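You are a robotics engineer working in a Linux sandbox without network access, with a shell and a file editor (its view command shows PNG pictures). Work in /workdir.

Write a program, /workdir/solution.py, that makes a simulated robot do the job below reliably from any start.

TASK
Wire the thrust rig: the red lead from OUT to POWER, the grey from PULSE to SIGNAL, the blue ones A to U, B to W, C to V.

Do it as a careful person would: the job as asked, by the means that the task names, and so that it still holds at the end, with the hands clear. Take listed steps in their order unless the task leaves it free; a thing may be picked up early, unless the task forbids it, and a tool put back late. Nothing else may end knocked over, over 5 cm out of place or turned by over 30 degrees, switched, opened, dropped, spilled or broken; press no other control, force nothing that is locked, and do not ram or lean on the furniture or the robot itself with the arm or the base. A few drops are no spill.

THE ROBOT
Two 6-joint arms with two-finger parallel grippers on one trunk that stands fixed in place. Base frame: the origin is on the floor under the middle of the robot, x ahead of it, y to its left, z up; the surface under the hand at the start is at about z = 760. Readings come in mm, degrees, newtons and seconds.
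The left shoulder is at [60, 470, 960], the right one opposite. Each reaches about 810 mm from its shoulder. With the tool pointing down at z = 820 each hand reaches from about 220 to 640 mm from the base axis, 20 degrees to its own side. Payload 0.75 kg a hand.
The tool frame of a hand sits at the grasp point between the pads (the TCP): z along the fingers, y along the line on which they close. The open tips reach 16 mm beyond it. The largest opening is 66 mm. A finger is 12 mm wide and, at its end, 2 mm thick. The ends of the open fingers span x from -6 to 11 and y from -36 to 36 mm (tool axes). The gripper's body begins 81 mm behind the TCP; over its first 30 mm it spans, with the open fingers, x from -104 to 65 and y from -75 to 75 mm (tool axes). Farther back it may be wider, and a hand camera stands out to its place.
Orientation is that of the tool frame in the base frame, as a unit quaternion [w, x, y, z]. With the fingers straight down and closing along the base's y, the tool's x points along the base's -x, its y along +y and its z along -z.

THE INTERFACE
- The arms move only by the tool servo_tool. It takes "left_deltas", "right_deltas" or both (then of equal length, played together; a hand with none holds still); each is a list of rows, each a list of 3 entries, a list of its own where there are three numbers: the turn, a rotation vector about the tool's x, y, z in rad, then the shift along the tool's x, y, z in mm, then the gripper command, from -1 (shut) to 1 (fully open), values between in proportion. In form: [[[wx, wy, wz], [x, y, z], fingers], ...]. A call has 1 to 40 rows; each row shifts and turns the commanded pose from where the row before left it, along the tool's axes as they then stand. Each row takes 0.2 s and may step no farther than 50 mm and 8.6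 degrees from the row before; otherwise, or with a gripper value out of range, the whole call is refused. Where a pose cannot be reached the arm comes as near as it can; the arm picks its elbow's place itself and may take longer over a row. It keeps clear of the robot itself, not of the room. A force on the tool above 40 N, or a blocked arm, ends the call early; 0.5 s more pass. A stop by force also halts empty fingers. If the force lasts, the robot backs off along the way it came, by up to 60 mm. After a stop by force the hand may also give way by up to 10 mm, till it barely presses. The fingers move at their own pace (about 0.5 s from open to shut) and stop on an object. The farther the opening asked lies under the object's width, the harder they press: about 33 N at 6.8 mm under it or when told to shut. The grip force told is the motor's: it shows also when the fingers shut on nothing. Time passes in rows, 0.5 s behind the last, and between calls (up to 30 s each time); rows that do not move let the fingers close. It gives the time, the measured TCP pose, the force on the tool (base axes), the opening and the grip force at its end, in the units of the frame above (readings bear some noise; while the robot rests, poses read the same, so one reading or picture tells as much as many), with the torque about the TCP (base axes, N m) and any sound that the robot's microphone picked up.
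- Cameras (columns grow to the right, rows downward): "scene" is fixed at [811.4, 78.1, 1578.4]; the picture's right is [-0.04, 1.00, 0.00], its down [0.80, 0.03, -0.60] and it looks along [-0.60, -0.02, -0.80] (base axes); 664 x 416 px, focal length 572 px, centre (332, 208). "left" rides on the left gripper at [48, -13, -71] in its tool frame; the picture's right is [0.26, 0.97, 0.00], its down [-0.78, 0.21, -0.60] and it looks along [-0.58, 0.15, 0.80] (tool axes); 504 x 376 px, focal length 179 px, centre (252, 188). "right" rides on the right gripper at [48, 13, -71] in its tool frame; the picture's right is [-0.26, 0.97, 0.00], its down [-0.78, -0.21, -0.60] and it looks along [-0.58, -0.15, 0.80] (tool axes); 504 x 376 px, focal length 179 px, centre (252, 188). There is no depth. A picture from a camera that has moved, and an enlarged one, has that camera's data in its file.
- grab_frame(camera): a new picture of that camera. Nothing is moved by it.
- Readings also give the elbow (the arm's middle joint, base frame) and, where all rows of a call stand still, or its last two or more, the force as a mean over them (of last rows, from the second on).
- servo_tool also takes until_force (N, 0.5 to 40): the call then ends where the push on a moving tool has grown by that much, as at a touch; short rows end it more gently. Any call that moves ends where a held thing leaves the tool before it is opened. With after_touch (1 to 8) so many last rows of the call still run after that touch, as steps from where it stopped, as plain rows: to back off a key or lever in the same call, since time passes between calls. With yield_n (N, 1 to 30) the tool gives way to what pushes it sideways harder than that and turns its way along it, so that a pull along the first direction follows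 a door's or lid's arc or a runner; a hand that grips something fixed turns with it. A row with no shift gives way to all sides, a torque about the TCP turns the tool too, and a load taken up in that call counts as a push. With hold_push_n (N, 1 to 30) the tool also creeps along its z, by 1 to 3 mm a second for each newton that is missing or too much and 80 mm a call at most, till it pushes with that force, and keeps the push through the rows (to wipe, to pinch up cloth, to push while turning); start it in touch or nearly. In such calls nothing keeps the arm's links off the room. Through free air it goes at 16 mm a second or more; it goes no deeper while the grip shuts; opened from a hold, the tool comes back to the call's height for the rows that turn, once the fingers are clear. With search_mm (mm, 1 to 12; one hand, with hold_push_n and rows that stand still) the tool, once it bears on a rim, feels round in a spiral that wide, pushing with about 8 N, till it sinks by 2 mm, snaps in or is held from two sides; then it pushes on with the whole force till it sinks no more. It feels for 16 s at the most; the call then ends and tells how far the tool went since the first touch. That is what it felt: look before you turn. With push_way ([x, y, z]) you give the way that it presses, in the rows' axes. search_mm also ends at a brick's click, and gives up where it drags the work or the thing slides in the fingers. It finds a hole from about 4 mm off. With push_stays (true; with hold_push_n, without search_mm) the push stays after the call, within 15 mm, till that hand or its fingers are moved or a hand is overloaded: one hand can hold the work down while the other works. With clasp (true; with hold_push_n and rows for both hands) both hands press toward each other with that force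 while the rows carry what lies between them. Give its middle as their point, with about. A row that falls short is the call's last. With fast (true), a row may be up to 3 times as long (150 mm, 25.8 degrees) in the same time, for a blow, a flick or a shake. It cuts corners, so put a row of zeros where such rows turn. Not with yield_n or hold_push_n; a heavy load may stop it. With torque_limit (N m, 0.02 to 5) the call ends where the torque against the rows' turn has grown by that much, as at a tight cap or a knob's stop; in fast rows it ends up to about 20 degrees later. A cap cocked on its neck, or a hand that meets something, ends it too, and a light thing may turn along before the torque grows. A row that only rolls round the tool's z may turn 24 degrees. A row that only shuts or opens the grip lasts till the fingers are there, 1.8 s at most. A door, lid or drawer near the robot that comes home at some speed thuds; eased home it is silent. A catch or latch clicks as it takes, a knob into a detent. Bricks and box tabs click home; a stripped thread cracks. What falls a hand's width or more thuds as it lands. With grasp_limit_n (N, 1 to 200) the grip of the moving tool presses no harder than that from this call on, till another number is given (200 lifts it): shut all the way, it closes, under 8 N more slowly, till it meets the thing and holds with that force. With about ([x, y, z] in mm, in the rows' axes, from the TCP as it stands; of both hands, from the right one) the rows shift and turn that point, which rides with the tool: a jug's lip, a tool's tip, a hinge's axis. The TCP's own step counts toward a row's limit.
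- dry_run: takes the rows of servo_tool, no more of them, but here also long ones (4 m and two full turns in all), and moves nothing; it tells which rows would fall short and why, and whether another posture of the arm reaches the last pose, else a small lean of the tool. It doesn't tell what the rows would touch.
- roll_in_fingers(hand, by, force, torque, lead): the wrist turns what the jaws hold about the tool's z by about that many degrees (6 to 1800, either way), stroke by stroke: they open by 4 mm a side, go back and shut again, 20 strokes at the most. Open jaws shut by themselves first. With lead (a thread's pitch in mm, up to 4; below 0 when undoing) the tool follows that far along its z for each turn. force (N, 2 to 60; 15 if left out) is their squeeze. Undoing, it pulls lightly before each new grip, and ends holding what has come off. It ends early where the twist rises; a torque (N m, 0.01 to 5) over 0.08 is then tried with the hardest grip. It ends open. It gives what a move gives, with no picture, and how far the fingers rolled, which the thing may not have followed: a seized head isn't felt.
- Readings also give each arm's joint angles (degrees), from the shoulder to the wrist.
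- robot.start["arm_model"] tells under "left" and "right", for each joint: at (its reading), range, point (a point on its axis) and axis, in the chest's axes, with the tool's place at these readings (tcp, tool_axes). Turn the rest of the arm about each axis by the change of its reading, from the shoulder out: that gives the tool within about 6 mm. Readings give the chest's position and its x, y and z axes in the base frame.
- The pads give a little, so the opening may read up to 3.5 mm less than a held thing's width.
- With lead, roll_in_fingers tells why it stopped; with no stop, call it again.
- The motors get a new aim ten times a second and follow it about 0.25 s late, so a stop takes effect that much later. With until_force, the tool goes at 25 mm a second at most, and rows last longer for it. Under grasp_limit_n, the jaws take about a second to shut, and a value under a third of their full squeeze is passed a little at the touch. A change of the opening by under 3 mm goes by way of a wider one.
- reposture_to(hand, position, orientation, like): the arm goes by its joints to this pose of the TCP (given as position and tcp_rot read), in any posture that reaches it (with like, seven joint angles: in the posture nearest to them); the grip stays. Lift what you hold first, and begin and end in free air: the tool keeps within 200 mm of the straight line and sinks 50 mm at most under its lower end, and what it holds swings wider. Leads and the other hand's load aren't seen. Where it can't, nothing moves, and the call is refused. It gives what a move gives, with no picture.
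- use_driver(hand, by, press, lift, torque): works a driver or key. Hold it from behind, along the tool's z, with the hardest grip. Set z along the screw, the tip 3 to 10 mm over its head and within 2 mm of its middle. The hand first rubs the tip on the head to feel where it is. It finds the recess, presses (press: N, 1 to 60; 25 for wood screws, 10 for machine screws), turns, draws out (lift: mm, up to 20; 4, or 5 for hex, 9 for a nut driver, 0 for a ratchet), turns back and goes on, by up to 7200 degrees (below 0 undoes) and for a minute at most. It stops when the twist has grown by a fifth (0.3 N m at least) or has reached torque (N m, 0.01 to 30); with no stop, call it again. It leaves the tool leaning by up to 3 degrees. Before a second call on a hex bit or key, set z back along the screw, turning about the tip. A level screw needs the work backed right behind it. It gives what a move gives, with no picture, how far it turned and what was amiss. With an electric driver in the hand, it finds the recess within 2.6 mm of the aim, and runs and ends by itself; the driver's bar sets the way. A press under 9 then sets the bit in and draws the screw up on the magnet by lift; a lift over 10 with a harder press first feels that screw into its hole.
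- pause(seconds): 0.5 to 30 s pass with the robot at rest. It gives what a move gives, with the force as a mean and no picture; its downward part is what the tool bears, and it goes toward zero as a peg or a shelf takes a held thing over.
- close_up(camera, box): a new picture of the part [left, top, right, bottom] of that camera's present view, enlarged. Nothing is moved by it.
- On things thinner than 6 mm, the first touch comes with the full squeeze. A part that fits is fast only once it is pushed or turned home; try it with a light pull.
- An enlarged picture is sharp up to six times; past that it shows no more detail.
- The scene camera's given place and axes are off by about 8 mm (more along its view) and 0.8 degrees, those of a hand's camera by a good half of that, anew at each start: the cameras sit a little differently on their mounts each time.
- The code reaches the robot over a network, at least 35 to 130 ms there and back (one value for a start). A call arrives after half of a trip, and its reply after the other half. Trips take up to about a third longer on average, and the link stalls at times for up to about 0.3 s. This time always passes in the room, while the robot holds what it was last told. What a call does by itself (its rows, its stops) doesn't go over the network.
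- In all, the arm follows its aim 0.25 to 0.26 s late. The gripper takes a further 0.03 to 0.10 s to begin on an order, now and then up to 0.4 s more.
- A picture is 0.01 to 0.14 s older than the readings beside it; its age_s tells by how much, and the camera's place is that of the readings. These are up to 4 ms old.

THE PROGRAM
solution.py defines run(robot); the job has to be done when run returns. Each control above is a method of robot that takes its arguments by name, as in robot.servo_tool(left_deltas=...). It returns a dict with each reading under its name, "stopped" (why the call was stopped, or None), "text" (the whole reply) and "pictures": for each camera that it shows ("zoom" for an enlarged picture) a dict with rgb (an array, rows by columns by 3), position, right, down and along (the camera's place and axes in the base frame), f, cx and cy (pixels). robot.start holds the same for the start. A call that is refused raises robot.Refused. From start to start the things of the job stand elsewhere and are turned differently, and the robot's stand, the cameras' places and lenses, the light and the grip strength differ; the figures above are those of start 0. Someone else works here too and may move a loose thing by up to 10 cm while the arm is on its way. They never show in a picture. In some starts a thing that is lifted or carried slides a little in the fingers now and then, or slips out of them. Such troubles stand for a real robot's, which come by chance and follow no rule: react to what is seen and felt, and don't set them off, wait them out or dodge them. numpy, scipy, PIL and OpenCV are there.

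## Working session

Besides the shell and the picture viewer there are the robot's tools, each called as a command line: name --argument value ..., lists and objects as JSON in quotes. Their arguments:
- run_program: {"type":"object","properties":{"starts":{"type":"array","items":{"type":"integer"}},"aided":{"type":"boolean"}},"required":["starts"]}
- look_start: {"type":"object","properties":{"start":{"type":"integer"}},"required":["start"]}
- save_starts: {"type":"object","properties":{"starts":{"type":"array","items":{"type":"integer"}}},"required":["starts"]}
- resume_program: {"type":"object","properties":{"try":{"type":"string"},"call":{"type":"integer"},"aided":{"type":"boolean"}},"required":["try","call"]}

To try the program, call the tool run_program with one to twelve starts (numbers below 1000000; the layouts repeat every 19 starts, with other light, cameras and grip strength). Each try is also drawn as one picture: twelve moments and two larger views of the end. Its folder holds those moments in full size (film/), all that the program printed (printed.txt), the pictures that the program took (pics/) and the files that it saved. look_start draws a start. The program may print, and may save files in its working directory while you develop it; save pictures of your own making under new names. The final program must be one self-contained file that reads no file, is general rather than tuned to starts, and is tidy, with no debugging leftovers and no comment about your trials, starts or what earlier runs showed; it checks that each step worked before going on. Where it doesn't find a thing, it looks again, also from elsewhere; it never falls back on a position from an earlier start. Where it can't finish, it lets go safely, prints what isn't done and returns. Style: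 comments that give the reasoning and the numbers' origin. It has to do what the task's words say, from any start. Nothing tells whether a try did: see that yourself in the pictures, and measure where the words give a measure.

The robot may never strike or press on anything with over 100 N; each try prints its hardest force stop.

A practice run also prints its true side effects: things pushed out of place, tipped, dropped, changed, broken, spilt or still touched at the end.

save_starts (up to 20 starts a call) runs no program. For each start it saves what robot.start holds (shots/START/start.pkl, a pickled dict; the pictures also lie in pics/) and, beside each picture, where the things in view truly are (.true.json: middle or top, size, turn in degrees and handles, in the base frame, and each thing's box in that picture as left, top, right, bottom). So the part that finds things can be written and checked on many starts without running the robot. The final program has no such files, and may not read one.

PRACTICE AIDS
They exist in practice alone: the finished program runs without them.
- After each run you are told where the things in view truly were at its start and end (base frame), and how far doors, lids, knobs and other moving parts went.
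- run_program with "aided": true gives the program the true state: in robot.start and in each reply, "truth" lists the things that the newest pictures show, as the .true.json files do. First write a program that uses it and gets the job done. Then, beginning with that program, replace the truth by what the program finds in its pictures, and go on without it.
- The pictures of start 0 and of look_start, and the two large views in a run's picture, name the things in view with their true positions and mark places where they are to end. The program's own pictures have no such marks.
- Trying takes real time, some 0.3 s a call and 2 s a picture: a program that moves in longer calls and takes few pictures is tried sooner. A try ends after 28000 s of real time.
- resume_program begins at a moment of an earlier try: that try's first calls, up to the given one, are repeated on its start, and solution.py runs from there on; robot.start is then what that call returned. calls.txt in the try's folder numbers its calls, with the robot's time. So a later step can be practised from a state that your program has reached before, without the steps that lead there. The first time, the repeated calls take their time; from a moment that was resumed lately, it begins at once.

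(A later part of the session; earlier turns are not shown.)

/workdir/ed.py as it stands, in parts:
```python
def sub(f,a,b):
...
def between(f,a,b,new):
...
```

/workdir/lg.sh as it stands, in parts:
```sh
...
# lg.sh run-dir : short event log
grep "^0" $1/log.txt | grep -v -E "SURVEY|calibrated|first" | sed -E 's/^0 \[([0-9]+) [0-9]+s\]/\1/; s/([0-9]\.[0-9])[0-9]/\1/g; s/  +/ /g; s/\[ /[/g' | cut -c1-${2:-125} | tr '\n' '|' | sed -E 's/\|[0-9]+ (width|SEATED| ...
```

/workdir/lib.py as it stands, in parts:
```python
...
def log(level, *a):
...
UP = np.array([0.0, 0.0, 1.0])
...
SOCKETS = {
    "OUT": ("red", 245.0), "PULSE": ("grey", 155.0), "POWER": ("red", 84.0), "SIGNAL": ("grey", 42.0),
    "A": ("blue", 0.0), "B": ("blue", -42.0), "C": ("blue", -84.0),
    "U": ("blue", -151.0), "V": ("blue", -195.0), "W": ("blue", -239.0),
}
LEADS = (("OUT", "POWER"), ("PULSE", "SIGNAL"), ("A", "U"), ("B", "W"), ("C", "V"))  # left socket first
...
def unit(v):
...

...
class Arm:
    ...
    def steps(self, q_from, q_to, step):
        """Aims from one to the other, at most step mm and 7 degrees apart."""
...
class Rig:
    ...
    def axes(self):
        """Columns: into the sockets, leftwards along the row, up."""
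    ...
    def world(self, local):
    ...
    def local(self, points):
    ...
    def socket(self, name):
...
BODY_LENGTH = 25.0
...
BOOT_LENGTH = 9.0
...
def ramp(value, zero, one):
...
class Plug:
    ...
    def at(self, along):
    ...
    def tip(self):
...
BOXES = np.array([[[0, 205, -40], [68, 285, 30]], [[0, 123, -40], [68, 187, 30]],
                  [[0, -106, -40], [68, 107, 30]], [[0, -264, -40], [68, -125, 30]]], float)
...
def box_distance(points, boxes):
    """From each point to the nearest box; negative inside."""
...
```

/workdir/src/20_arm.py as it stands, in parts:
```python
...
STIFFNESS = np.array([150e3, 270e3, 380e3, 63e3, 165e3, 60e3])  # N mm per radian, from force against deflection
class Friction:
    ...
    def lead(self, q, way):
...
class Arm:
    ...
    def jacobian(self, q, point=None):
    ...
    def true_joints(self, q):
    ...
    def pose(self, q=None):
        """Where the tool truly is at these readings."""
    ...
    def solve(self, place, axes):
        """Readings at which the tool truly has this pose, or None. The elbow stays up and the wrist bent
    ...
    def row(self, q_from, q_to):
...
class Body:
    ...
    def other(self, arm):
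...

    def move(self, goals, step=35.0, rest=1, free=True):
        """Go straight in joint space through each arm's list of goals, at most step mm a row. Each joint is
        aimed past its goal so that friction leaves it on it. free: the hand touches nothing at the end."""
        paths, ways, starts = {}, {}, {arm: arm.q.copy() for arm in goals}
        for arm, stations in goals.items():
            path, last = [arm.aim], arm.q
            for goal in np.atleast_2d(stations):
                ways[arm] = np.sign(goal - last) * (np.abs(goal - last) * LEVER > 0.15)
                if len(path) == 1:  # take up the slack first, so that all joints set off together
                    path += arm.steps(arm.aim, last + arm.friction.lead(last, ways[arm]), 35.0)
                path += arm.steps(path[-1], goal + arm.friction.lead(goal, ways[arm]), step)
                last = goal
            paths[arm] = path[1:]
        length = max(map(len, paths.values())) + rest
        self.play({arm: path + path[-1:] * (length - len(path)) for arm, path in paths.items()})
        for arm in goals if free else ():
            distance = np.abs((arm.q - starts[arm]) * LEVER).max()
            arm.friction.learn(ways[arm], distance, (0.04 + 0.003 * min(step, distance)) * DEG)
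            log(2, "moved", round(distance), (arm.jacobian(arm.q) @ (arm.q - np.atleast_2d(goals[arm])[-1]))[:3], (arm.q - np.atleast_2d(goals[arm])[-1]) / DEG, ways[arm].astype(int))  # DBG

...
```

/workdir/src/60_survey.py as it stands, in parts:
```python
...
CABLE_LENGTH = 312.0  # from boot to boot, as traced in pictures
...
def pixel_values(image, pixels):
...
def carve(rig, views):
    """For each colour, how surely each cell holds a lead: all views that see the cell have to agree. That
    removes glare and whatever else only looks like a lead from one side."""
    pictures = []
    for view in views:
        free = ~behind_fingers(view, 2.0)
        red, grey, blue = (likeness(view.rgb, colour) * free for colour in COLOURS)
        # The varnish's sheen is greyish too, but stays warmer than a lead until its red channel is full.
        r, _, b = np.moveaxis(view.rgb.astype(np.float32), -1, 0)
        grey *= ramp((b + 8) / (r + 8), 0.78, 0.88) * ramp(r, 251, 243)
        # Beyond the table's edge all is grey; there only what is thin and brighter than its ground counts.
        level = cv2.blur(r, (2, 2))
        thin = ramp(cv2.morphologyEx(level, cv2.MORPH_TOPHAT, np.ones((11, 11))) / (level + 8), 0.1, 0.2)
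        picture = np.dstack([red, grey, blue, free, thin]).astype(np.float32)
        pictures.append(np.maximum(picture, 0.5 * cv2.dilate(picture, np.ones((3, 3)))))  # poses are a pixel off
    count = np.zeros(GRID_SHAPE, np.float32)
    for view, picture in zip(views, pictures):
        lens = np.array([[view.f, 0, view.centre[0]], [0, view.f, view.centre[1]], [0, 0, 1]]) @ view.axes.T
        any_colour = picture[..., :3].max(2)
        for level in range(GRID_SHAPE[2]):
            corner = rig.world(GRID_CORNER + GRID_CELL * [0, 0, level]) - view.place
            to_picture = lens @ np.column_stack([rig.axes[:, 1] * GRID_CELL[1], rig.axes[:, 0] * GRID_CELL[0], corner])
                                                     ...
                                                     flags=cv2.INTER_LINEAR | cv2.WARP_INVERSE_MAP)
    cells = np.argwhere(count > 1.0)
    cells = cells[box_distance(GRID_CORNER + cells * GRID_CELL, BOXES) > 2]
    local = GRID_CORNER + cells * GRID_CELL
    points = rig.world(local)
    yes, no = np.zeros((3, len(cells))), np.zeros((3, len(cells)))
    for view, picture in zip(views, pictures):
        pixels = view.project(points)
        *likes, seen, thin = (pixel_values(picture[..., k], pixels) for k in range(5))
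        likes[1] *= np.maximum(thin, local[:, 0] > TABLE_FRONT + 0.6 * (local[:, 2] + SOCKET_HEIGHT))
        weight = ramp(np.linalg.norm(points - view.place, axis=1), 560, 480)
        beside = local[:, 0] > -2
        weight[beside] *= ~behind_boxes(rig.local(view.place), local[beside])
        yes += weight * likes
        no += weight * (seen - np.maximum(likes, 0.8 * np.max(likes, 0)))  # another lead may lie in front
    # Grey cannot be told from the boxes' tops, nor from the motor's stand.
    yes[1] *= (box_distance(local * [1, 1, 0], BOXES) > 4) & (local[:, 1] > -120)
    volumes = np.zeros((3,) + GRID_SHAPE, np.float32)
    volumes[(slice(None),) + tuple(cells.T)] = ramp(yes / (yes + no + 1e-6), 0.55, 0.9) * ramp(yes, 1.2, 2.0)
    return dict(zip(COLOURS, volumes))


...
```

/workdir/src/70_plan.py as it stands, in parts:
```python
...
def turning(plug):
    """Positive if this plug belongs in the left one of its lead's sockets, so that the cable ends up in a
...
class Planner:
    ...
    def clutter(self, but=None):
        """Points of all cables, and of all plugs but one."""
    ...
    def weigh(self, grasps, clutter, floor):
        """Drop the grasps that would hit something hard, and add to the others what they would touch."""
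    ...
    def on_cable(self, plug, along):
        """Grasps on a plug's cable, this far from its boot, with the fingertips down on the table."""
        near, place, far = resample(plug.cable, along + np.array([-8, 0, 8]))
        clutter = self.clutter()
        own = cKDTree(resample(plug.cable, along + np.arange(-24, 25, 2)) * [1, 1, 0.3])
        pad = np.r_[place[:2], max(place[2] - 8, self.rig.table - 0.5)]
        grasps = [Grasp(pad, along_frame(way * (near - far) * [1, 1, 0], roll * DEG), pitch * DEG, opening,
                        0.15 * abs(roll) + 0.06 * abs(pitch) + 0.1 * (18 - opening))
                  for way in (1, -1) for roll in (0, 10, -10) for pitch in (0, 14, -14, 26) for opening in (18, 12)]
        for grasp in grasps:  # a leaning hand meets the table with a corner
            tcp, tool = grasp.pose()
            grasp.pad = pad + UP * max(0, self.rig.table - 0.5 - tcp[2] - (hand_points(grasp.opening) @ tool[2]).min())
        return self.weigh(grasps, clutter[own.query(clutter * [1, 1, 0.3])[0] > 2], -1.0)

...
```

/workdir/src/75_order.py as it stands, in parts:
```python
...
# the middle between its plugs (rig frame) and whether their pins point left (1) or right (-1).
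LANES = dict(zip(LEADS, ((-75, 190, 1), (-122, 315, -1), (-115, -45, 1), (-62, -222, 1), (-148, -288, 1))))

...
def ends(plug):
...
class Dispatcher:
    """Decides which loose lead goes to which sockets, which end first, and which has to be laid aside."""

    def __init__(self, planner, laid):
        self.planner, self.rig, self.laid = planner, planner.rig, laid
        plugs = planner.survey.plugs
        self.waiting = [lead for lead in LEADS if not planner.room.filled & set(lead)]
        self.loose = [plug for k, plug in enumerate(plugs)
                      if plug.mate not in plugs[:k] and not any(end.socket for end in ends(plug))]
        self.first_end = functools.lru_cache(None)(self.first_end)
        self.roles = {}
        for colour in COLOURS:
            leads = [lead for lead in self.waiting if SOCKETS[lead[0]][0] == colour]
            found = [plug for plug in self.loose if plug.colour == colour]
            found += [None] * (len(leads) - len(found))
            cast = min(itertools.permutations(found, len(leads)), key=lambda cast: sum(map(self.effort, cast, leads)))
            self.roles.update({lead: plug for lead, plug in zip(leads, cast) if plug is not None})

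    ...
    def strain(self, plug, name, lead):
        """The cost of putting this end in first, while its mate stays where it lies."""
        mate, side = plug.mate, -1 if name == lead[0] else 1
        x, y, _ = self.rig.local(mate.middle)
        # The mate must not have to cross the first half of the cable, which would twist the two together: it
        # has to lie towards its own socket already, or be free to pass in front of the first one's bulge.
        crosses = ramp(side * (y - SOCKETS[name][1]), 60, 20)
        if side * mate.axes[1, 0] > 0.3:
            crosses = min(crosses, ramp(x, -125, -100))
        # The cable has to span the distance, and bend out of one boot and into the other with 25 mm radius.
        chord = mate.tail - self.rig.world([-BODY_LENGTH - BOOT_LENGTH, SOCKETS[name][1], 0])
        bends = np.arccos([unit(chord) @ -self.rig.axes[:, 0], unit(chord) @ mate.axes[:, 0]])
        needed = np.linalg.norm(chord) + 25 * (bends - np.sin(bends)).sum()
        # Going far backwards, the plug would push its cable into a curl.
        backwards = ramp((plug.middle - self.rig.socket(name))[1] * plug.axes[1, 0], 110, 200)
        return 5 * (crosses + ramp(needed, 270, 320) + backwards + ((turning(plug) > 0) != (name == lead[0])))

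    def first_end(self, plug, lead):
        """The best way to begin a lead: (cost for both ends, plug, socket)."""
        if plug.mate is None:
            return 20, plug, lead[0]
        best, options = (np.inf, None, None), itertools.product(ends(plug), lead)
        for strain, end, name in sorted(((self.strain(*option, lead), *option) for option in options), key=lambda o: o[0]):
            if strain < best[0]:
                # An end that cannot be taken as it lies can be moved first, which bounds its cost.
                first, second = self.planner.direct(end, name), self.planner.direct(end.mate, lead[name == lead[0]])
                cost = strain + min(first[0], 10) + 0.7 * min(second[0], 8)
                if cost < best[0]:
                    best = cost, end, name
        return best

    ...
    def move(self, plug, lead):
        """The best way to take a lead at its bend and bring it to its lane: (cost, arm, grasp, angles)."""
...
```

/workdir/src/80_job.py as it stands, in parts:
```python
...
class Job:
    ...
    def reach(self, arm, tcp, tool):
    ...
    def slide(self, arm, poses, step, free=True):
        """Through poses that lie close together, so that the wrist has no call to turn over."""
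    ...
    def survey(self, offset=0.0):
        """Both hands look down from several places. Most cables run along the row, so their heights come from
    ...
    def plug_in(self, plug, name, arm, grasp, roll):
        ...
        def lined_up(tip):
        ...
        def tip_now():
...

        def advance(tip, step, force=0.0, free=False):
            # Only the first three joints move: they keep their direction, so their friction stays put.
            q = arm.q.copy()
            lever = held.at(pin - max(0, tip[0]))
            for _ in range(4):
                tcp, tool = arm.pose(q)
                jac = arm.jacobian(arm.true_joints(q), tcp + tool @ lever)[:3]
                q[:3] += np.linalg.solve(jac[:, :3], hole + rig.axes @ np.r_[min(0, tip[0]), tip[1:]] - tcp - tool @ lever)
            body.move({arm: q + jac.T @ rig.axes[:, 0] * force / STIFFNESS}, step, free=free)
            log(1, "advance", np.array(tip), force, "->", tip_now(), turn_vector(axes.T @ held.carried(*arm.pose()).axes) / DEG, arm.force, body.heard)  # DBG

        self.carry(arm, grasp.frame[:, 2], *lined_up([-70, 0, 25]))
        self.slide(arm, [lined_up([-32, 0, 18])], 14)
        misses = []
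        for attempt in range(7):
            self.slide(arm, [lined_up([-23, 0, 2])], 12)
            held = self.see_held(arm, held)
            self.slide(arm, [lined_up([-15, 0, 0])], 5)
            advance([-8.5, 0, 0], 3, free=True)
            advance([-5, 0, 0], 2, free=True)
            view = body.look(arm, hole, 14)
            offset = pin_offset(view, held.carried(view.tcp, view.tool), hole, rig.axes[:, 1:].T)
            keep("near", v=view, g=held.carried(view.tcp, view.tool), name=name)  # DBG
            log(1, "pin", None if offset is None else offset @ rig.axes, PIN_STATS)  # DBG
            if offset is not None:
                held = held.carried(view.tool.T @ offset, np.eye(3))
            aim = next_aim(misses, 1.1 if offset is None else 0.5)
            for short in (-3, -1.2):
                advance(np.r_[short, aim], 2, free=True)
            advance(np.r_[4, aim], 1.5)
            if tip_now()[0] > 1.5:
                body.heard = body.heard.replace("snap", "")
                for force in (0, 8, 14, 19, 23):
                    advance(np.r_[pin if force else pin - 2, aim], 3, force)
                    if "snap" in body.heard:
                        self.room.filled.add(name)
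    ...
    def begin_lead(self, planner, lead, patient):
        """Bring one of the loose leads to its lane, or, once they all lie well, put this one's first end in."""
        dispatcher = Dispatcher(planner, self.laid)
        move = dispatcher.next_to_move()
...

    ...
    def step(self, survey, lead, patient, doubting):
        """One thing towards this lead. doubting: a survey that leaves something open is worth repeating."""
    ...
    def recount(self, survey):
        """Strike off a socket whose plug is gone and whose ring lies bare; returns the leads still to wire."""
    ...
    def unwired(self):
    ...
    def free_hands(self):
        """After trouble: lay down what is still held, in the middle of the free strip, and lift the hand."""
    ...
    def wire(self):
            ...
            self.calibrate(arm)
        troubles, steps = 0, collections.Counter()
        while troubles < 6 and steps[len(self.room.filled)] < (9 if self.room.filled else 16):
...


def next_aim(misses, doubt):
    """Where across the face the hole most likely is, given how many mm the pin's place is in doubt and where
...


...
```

View /workdir/v/m.png

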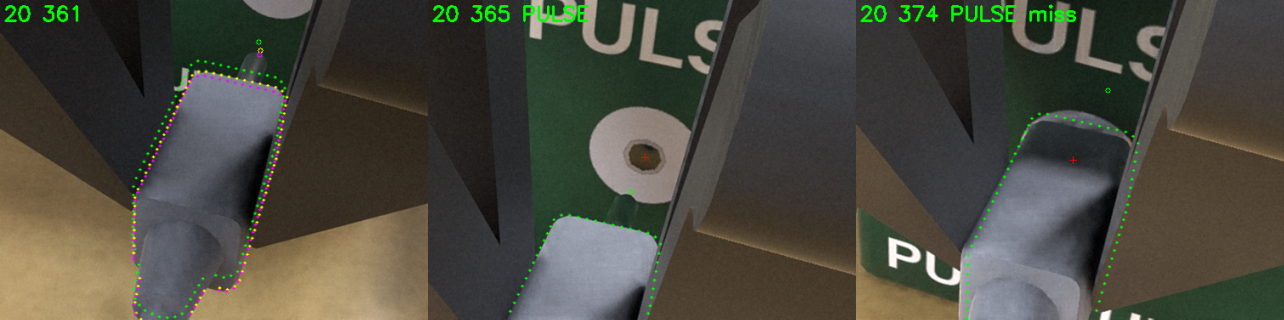

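```bash
cd /workdir && cat > ins.py <<'EOF'
"""ins.py run-glob : one line per insertion attempt"""
import sys,re,glob
for d in sorted(sum([glob.glob('runs/'+a) for a in sys.argv[1:]],[])):
    cur=[]
    def out(res):
        if not cur:return
        pre=[c for c in cur if c[0]<0];post=[c for c in cur if c[0]>0]
        if post:print(d[5:].replace('_start','/'),post[0][5],res,'pin',pin,'pre',pre[-1][2],'|',' '.join('%.1f'%c[2][0] for c in post),'|',post[-1][2][1:],'ang',post[-1][3],'dF',[round(a-b) for a,b in zip(post[-1][4],pre[-1][4])])
        cur.clear()
    for l in open(d+'/log.txt'):
        if ' advance ' in l:
            g=re.findall(r'\[([^\]]*)\]',l);v=[[round(float(x),1) for x in s.split()] for s in g[1:5]]
            cur.append((v[0][0],0,v[1],v[2],v[3],g[0].split()[0]))
            if v[0][0]==-8:cur.pop();out('MISS')
        elif '] pin ' in l:pin=None if 'pin None' in l else [round(float(x),1) for x in re.findall(r'\[([^\]]*)\]',l)[1].split()][1:]
        elif 'SEATED' in l:out(' '.join(l.split()[4:]))
        elif 'TROUBLE' in l:out('TROUBLE')
EOF
python3 ins.py '015*' | tr -d ,; python3 nv.py near 015_start21 320 360 015_start26 360 390
```

```text
015/19 281 POWER 0 14 pin None pre [-0.2 0.6 0.0] | 2.1 4.9 9.1 10.6 | [0.2 -0.2] ang [-0.7 -0.4 3.0] dF [-14 0 -5]
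015/19 325 OUT 0 19 pin None pre [-1.5 -0.4 -0.4] | 2.9 5.9 8.7 10.4 12.1 | [0.1 0.3] ang [-0.9 -1.0 1.2] dF [-9 -6 -15]
015/19 370 PULSE 0 14 pin [-0.1 -0.4] pre [-1.0 0.0 0.4] | 3.9 9.3 12.6 14.0 | [-0.3 -0.4] ang [-0.8 -0.5 1.3] dF [-12 -3 -9]
015/20 281 OUT 0 8 pin [-0.6 -0.8] pre [-0.3 -0.4 0.7] | 2.1 5.1 10.6 | [-0.4 -0.2] ang [-1.1 -0.7 1.8] dF [-8 -2 -1]
015/20 324 POWER 0 14 pin [0.1 -0.4] pre [-1.6 0.3 -0.1] | 2.5 5.5 7.5 10.2 | [-0.4 0.1] ang [-2.1 -0.8 3.2] dF [-3 -14 -10]
015/20 368 TROUBLE pin None pre [-1.7 -0.5 0.4] | 3.7 7.9 10.8 10.9 12.0 13.6 | [-0.7 1.7] ang [-1.6 -0.7 2.3] dF [-16 -8 -13]
015/20 480 PULSE 0 14 pin [-0.1 1.6] pre [-0.8 -0.0 0.3] | 3.1 8.6 12.8 15.7 | [-0.3 -0.7] ang [-1.2 -1.1 1.1] dF [-6 -10 -12]
015/21 245 POWER 0 8 pin [-0.0 -0.2] pre [-0.3 -0.4 -0.7] | 3.1 5.5 10.5 | [-0.1 0.1] ang [-2.5 -1.4 2.2] dF [-21 16 9]
015/21 288 OUT 0 8 pin [0.3 -0.2] pre [-1.3 0.4 -0.3] | 2.6 5.0 9.8 | [0.0 0.0] ang [-0.5 -0.6 1.0] dF [-8 1 2]
015/21 331 MISS pin [0.0 0.2] pre [-0.9 -0.1 -0.6] | 0.8 | [-0.3 -0.6] ang [-0.8 -0.5 0.9] dF [2 -2 2]
015/21 342 MISS pin [0.1 0.2] pre [-0.7 -0.1 1.2] | 1.3 | [0.2 0.1] ang [-0.6 -0.7 1.6] dF [-2 -1 2]
015/21 353 PULSE 2 14 pin [0.3 -0.2] pre [-0.8 -0.4 1.3] | 3.1 8.0 11.9 14.1 | [-0.0 1.1] ang [-0.6 -1.2 0.4] dF [-6 -10 -15]
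015/22 406 POWER 0 8 pin [0.5 -0.4] pre [-1.5 1.0 -0.5] | 2.4 4.3 10.5 | [-0.1 -0.6] ang [-0.6 -0.4 2.2] dF [-9 -1 1]
015/22 449 OUT 0 14 pin [0.9 0.2] pre [-1.1 -0.5 -0.1] | 2.3 4.8 8.8 10.7 | [0.4 0.6] ang [-0.9 -1.5 1.9] dF [-4 -5 -15]
015/22 493 PULSE 0 14 pin [0.3 0.6] pre [-0.7 -0.7 -0.1] | 3.3 8.2 12.7 14.7 | [-0.1 0.9] ang [-1.1 -1.4 2.1] dF [-6 -11 -9]
015/23 269 POWER 0 8 pin [0.2 -0.6] pre [-1.9 -1.1 0.1] | 2.6 4.3 10.5 | [0.2 -0.3] ang [-1.5 -1.1 1.9] dF [-20 10 3]
015/23 312 OUT 0 8 pin None pre [-1.2 1.6 -0.8] | 2.8 4.7 10.2 | [-0.0 0.5] ang [-0.5 -1.6 1.6] dF [-8 -4 1]
015/24 281 POWER 0 14 pin [0.3 -0.6] pre [-0.7 0.7 -0.2] | 3.0 5.2 8.8 10.8 | [0.4 0.9] ang [-1.5 -2.1 1.8] dF [-18 4 -7]
015/24 325 OUT 0 14 pin [0.1 -0.2] pre [-1.2 -0.0 0.2] | 3.1 5.4 8.8 10.1 | [0.8 1.6] ang [-1.1 -0.5 2.1] dF [-2 -6 -10]
015/24 369 PULSE 0 19 pin [-0.6 0.2] pre [-1.5 0.8 -0.1] | 2.3 8.3 10.4 13.4 14.9 | [-0.0 1.5] ang [-2.6 -0.6 3.9] dF [-15 -6 -10]
015/25 245 POWER 0 14 pin [-0.3 0.2] pre [-0.6 -1.3 0.5] | 2.8 4.8 9.5 11.2 | [-0.2 -0.1] ang [-1.8 -0.7 2.1] dF [1 -15 -14]
015/25 289 OUT 0 14 pin None pre [-2.1 -0.2 -0.2] | 2.4 4.8 8.6 9.8 | [-0.4 0.3] ang [-1.3 -0.9 1.9] dF [-3 -6 -14]
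015/25 333 PULSE 0 19 pin [-0.3 0.4] pre [-2.0 1.1 -1.6] | 3.4 8.7 11.2 13.5 15.4 | [-0.0 0.8] ang [-1.6 -1.8 2.6] dF [-6 -14 -12]
015/26 281 OUT 0 8 pin [0.3 -0.0] pre [-2.1 -0.9 0.6] | 2.6 3.5 10.6 | [0.2 -0.2] ang [-0.6 -1.3 2.0] dF [-11 0 2]
015/26 324 POWER 0 8 pin None pre [-0.6 -0.6 -0.1] | 2.2 3.9 10.2 | [0.2 0.6] ang [-0.7 -0.8 1.9] dF [-9 -1 1]
015/26 367 MISS pin [0.5 -0.4] pre [-1.2 -0.6 0.2] | 1.4 | [-0.4 0.1] ang [-0.2 -0.1 0.9] dF [-4 1 2]
015/26 378 MISS pin [0.1 -0.4] pre [-1.9 0.4 0.5] | 0.4 | [-0.2 -1.8] ang [-1.4 -0.4 1.8] dF [-8 5 1]
015/26 389 PULSE 2 8 pin [0.1 -0.6] pre [-2.1 -0.4 0.9] | 3.8 8.5 13.9 | [0.2 0.2] ang [-1.4 -1.2 2.6] dF [-12 3 3]
```

View /workdir/v/m.png

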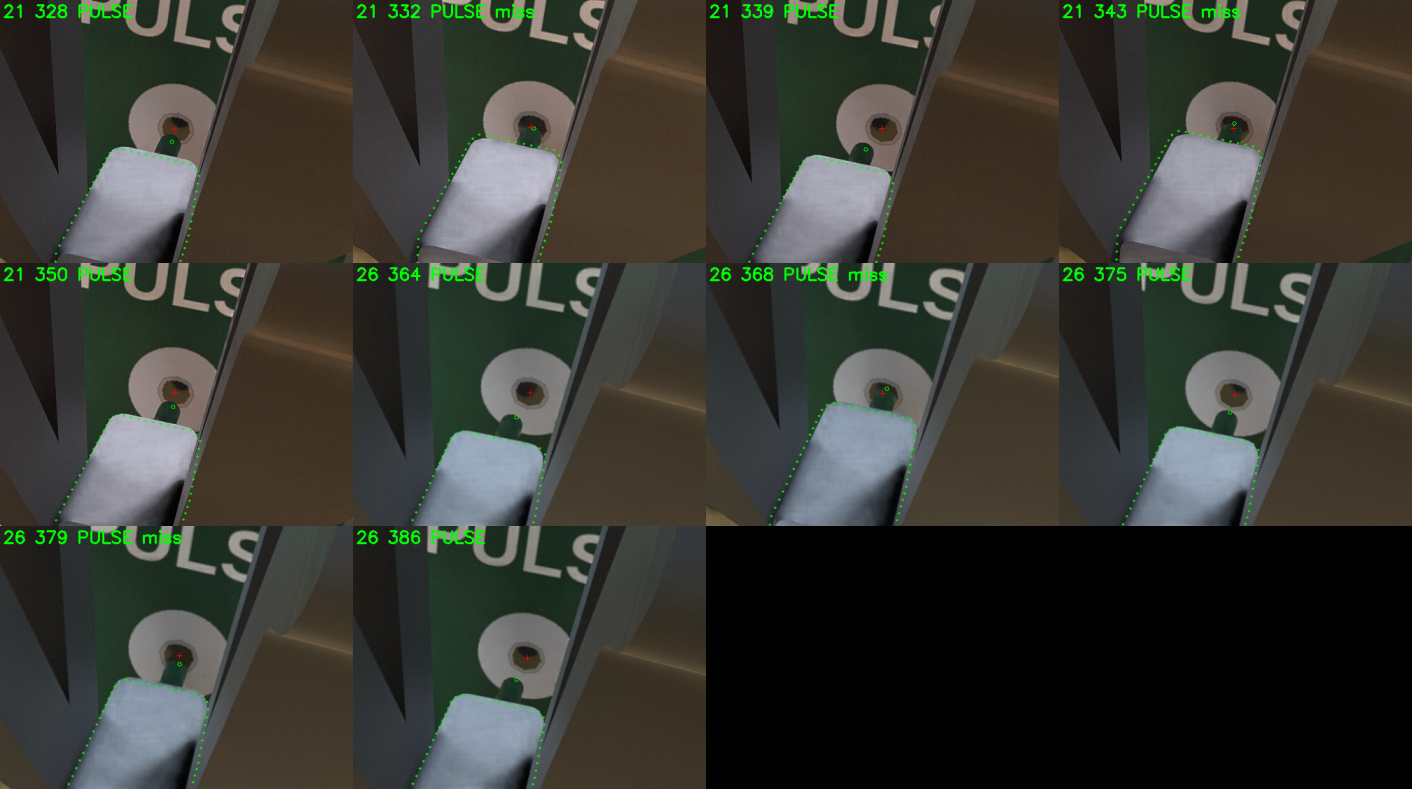

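```bash
cd /workdir && cat ed.py && cat > /tmp/e.py <<'EOF'
import sys;sys.path.insert(0,'/workdir')
from ed import *
sub('20_arm.py','''    def move(self, goals, step=35.0, rest=1, free=True):
        """Go straight in joint space through each arm's list of goals, at most step mm a row. Each joint is
        aimed past its goal so that friction leaves it on it. free: the hand touches nothing at the end."""''',
'''    def move(self, goals, step=35.0, rest=1, free=True, torques=0.0):
        """Go straight in joint space through each arm's list of goals, at most step mm a row. Each joint is
        aimed past its goal so that friction leaves it on it, and farther if it is to press with a torque.
        free: the hand touches nothing at the end."""''')
sub('20_arm.py','goal + arm.friction.lead(goal, ways[arm]), step)','goal + arm.friction.lead(goal, ways[arm]) + torques / STIFFNESS, step)')
between('80_job.py','        def advance(tip, step, force=0.0, free=False):','            log(1, "advance"','''        def with_wrist(q, tip):
            """Angles that put the pin's tip there, with the last three joints as in q."""
            q, lever = q.copy(), held.at(pin - max(0, tip[0]))
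            for _ in range(4):
                tcp, tool = arm.pose(q)
                jac = arm.jacobian(arm.true_joints(q), tcp + tool @ lever)[:3, :3]
                q[:3] += np.linalg.solve(jac, hole + rig.axes @ np.r_[min(0, tip[0]), tip[1:]] - tcp - tool @ lever)
            return q

        def advance(tip, step, force=0.0, free=False):
            # Only the first three joints move: they keep their direction, so their friction stays put.
            torques = arm.jacobian(arm.true_joints(arm.q), hole)[:3].T @ rig.axes[:, 0] * force
            body.move({arm: with_wrist(arm.q, tip)}, step, free=free, torques=torques)
''')
sub('80_job.py','''            self.slide(arm, [lined_up([-15, 0, 0])], 5)
''','''            # The wrist is set so that the pin is straight when it is deep in, where it would otherwise jam.
            body.move({arm: with_wrist(self.reach(arm, *lined_up([pin - 4, 0, 0])), [-15, 0, 0])}, 5)
''')
sub('80_job.py','''            if tip_now()[0] > 1.5:
''','''            if 0.3 < tip_now()[0] < 1.8:  # on the hole's chamfer
                advance(np.r_[7, aim], 1.5)
            if tip_now()[0] > 1.8:
''')
sub('80_job.py','advance(np.r_[pin if force else pin - 2, aim], 3, force)','advance(np.r_[pin + (1 if force else -2), aim], 3, force)')
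sub('80_job.py','for force in (0, 8, 14, 19, 23):','for force in (0, 7, 12, 17, 21):')
sub('70_plan.py','''        return self.weigh(grasps, clutter[own.query(clutter * [1, 1, 0.3])[0] > 2], -1.0)''',
'''        # A cable right under or over this one would be pinched with it, and the grip's width would not tell.
        others = np.vstack([other.cable for other in self.survey.plugs if other not in ends(plug)] + [UP])
        stacked = others[own.query(others * [1, 1, 0.3])[0] < 3]
        return self.weigh(grasps, np.vstack([clutter[own.query(clutter * [1, 1, 0.3])[0] > 2], stacked]), -1.0)''')
between('75_order.py','        # The cable has to span the distance','    def first_end','''        # The cable has to span the distance and bend out of the boot, with a radius of 25 mm.
        chord = mate.middle - self.rig.world([-BODY_LENGTH - BOOT_LENGTH, SOCKETS[name][1], 0])
        bend = np.arccos(unit(chord) @ -self.rig.axes[:, 0])
        dragged = ramp(np.linalg.norm(chord) + 25 * (bend - np.sin(bend)) - CABLE_LENGTH, 20, 90)
        # Going far backwards, the plug would push its cable into a curl. Going forwards, it makes the mate
        # swing outwards by some 50 mm, which must not be over the table's edge.
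        forwards = (self.rig.socket(name) - plug.middle)[1] * plug.axes[1, 0]
        thrown = ramp((plug.middle - mate.middle)[0], 0, 20) * ramp(x, -80, -150) * (0.3 + 1.7 * ramp(forwards, 10, 80))
        return 5 * (crosses + dragged + ramp(forwards, -110, -200) + thrown + ((turning(plug) > 0) != (name == lead[0])))

''')
sub('75_order.py','(-122, 315, -1)','(-122, 330, -1)')
sub('60_survey.py','''        grey *= ramp((b + 8) / (r + 8), 0.78, 0.88) * ramp(r, 251, 243)
''','''        grey *= ramp((b + 8) / (r + 8), 0.78, 0.88)
        white = grey * ramp(r, 243, 251)
''')
sub('60_survey.py','''but stays warmer than a lead until its red channel is full.''','''but stays warmer than a lead until its red channel is full;
        # what is that white speaks neither for grey nor against it.''')
sub('60_survey.py','np.dstack([red, grey, blue, free, thin])','np.dstack([red, grey - white, blue, free, thin, white])')
sub('60_survey.py','''        *likes, seen, thin = (pixel_values(picture[..., k], pixels) for k in range(5))''','''        *likes, seen, thin, white = (pixel_values(picture[..., k], pixels) for k in range(6))''')
sub('60_survey.py','''# another lead may lie in front
''','''# another lead may lie in front
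        no[1] -= 0.9 * weight * np.minimum(white, seen - likes[1])
''')
EOF
cat ev.py; N=3 python3 ev.py runs/015_start2[0-6] | tail -12; python3 /tmp/e.py && python3 build.py dbg && N=3 python3 ev.py runs/015_start2[0-6] | tail -12
```

```text
def sub(f,a,b):
    f='/workdir/src/'+f;s=open(f).read();assert s.count(a)==1,(f,a,s.count(a));open(f,'w').write(s.replace(a,b))
def between(f,a,b,new):
    "replace from the start of a up to the start of b (None: the end)"
    f='/workdir/src/'+f;s=open(f).read();assert s.count(a)==1,(f,a,s.count(a));i=s.index(a);j=len(s) if b is None else s.index(b,i+1);open(f,'w').write(s[:i]+new+s[j:])
"""ev.py run... : how many plugs found / traced in all surveys"""
import sys,time
from viz import *
from multiprocessing import Pool
def one(r):
    K,arms,rig=scene('runs/'+r);out=[];t=time.process_time();last=None
    for s in K['survey'][:int(os.environ.get('N',7))]:
        for v in s['views']:v.locate()
        S=Survey(rig,s['views'],s['filled']);out.append('%d:%d/%s'%(s['call'],len(S.plugs),''.join(p.colour[0] for p in S.plugs if not p.traced)))
    return r+' '+' '.join(out)+' t%.1f'%((time.process_time()-t)/len(out))
if __name__=='__main__':
    with Pool(2) as p:print('\n'.join(p.map(one,sys.argv[1:],1)))multiprocessing.pool.RemoteTraceback: 
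"""
Traceback (most recent call last):
  File "/workdir/ev.py", line 6, in one
    K,arms,rig=scene('runs/'+r);out=[];t=time.process_time();last=None
               ~~~~~^^^^^^^^^^^
  File "/workdir/viz.py", line 15, in scene
    K,arms=load(run);e=K['end'][-1]
           ~~~~^^^^^
  File "/workdir/lib.py", line 2038, in load
    K=pickle.load(open(run+'/keep.pkl','rb'));st=K.pop('start');arms={s:Arm(st,s) for s in('left','right')}
                  ~~~~^^^^^^^^^^^^^^^^^^^^^^
FileNotFoundError: [Errno 2] No such file or directory: 'runs/runs/015_start21/keep.pkl'
"""

The above exception was the direct cause of the following exception:

Traceback (most recent call last):
  File "/workdir/ev.py", line 12, in <module>
    with Pool(2) as p:print('\n'.join(p.map(one,sys.argv[1:],1)))
                                      ~~~~~^^^^^^^^^^^^^^^^^^^^
FileNotFoundError: [Errno 2] No such file or directory: 'runs/runs/015_start21/keep.pkl'
multiprocessing.pool.RemoteTraceback: 
"""
Traceback (most recent call last):
  File "/workdir/ev.py", line 6, in one
    K,arms,rig=scene('runs/'+r);out=[];t=time.process_time();last=None
               ~~~~~^^^^^^^^^^^
  File "/workdir/viz.py", line 15, in scene
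    K,arms=load(run);e=K['end'][-1]
           ~~~~^^^^^
  File "/workdir/lib.py", line 2054, in load
    K=pickle.load(open(run+'/keep.pkl','rb'));st=K.pop('start');arms={s:Arm(st,s) for s in('left','right')}
                  ~~~~^^^^^^^^^^^^^^^^^^^^^^
FileNotFoundError: [Errno 2] No such file or directory: 'runs/runs/015_start21/keep.pkl'
"""

The above exception was the direct cause of the following exception:

Traceback (most recent call last):
  File "/workdir/ev.py", line 12, in <module>
    with Pool(2) as p:print('\n'.join(p.map(one,sys.argv[1:],1)))
                                      ~~~~~^^^^^^^^^^^^^^^^^^^^
FileNotFoundError: [Errno 2] No such file or directory: 'runs/runs/015_start21/keep.pkl'
```

```bash
cd /workdir && cat > /tmp/e.py <<'EOF'
import sys;sys.path.insert(0,'/workdir')
from ed import *
sub('60_survey.py','''    yes[1] *= (box_distance(local * [1, 1, 0], BOXES) > 4) & (local[:, 1] > -120)''','''    yes[1] *= (box_distance(local * [1, 1, 0], BOXES) > 4) & (box_distance(local, BOXES[3:]) > 30) & (local[:, 1] > -300)''')
sub('75_order.py','''    def __init__(self, planner, laid):
        self.planner, self.rig, self.laid = planner, planner.rig, laid
        plugs = planner.survey.plugs
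        self.waiting = [lead for lead in LEADS if not planner.room.filled & set(lead)]''','''    def __init__(self, planner, leads, laid):
        self.planner, self.rig, self.laid = planner, planner.rig, laid
        plugs = planner.survey.plugs
        self.waiting = [lead for lead in leads if not planner.room.filled & set(lead)]''')
sub('80_job.py','Dispatcher(planner, self.laid)','Dispatcher(planner, LEADS[LEADS.index(lead):], self.laid)')
between('80_job.py','        troubles, steps = 0, collections.Counter()','def next_aim','''        troubles, steps, given_up = 0, collections.Counter(), []
        while len(given_up) < 2:
            steps[len(self.room.filled)] += 1
            if troubles > 5 or steps[len(self.room.filled)] > (9 if self.room.filled else 18):
                given_up += [lead for lead in self.unwired() if lead not in given_up][:1] or [None]
                troubles = steps[len(self.room.filled)] = 0
                log(0, "GIVEN UP", given_up)  # DBG
            try:
                survey = self.survey(25 * (troubles % 3))
                leads = [lead for lead in self.recount(survey) if lead not in given_up]
                if not leads:
                    break
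                self.step(survey, leads[0], not self.room.filled or steps[len(self.room.filled)] < 5, troubles < 1)
                troubles = 0
            except Trouble as trouble:
                log(0, "TROUBLE", trouble)  # DBG
                troubles, self.last_trouble = troubles + 1, trouble
                self.free_hands()


''')
EOF
python3 /tmp/e.py && python3 build.py dbg && cat pl.py && sed -i 's/Dispatcher(\([A-Za-z]*\),/Dispatcher(\1,LEADS,/' pl.py && N=8 python3 ev.py 015_start2{0,1,2,3,4,6} 2>&1 | tail -12; python3 pl.py 015_start19 352
```

```text
"""pl.py run call ... : what the dispatcher would do after these surveys (call 0: the first)"""
import sys
from viz import *
for a in sys.argv[1:]:
    if 'start' in a:K,arms,rig=scene('runs/'+a);run=a;continue
    s=([s for s in K['survey'] if s['call']<=int(a)] or K['survey'][:1])[-1]
    for v in s['views']:v.locate()
    S=Survey(rig,s['views'],s.get('filled',[]));t1=time.time();room=Room(rig);room.filled=set(s.get('filled',[]));P=Planner(room,S,[]);D=Dispatcher(P,collections.Counter());m=D.next_to_move();t=time.time()-t1
    o=[]
    for l,p in D.roles.items():
        c,arm,g,path=D.move(p,l);mid=rig.local(np.mean([e.middle for e in ends(p)],0))
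        o.append('%s%s(%d,%d)%s%s%.1f'%('' if D.ready(p,l) else '*',l[0][0],*mid[:2],'' if p.traced else '?','-' if path is None else 'T' if len(path)==6 else 'L',c))
    f=D.first_end(D.roles[D.waiting[0]],D.waiting[0])
    print(run,'%.0fs'%t,*o,'->',m and m[0][0],'first %.1f %s'%(f[0],f[2]))
015_start20 82:10/ 118:10/ 154:10/ 190:10/ 227:10/ 263:10/ 306:10/ 350:10/ t7.7
015_start21 82:10/ 118:10/ 155:10/ 191:10/ 227:10/ 270:10/ 313:10/ 379:9/g t7.2
015_start22 82:9/r 107:9/rbb 144:9/r 169:9/rbb 205:9/rbb 230:9/rbb 266:9/r 291:9/r t5.7
015_start23 82:10/ 118:10/bb 154:10/ 190:9/r 215:10/ 251:10/gg 294:9/g 337:8/bb t5.3
015_start24 82:10/ 118:10/ 154:10/ 190:10/ 226:10/ 263:10/ 307:10/ 351:10/bb t6.3
015_start26 82:10/ 119:10/ 155:10/ 191:10/ 227:10/ 263:10/ 306:10/ 349:10/ t7.2
015_start19 1s P(-119,323)T0.0 A(-109,-51)T0.0 B(-59,-229)T0.0 C(-139,-296)T0.0 -> None first 0.0 SIGNAL
```

```bash
cd /workdir && python3 build.py dbg; df -h /workdir | tail -1; du -sh runs
```

```text
/dev/vda        252G  4.2G   77G   6% /
2.7G	runs
```

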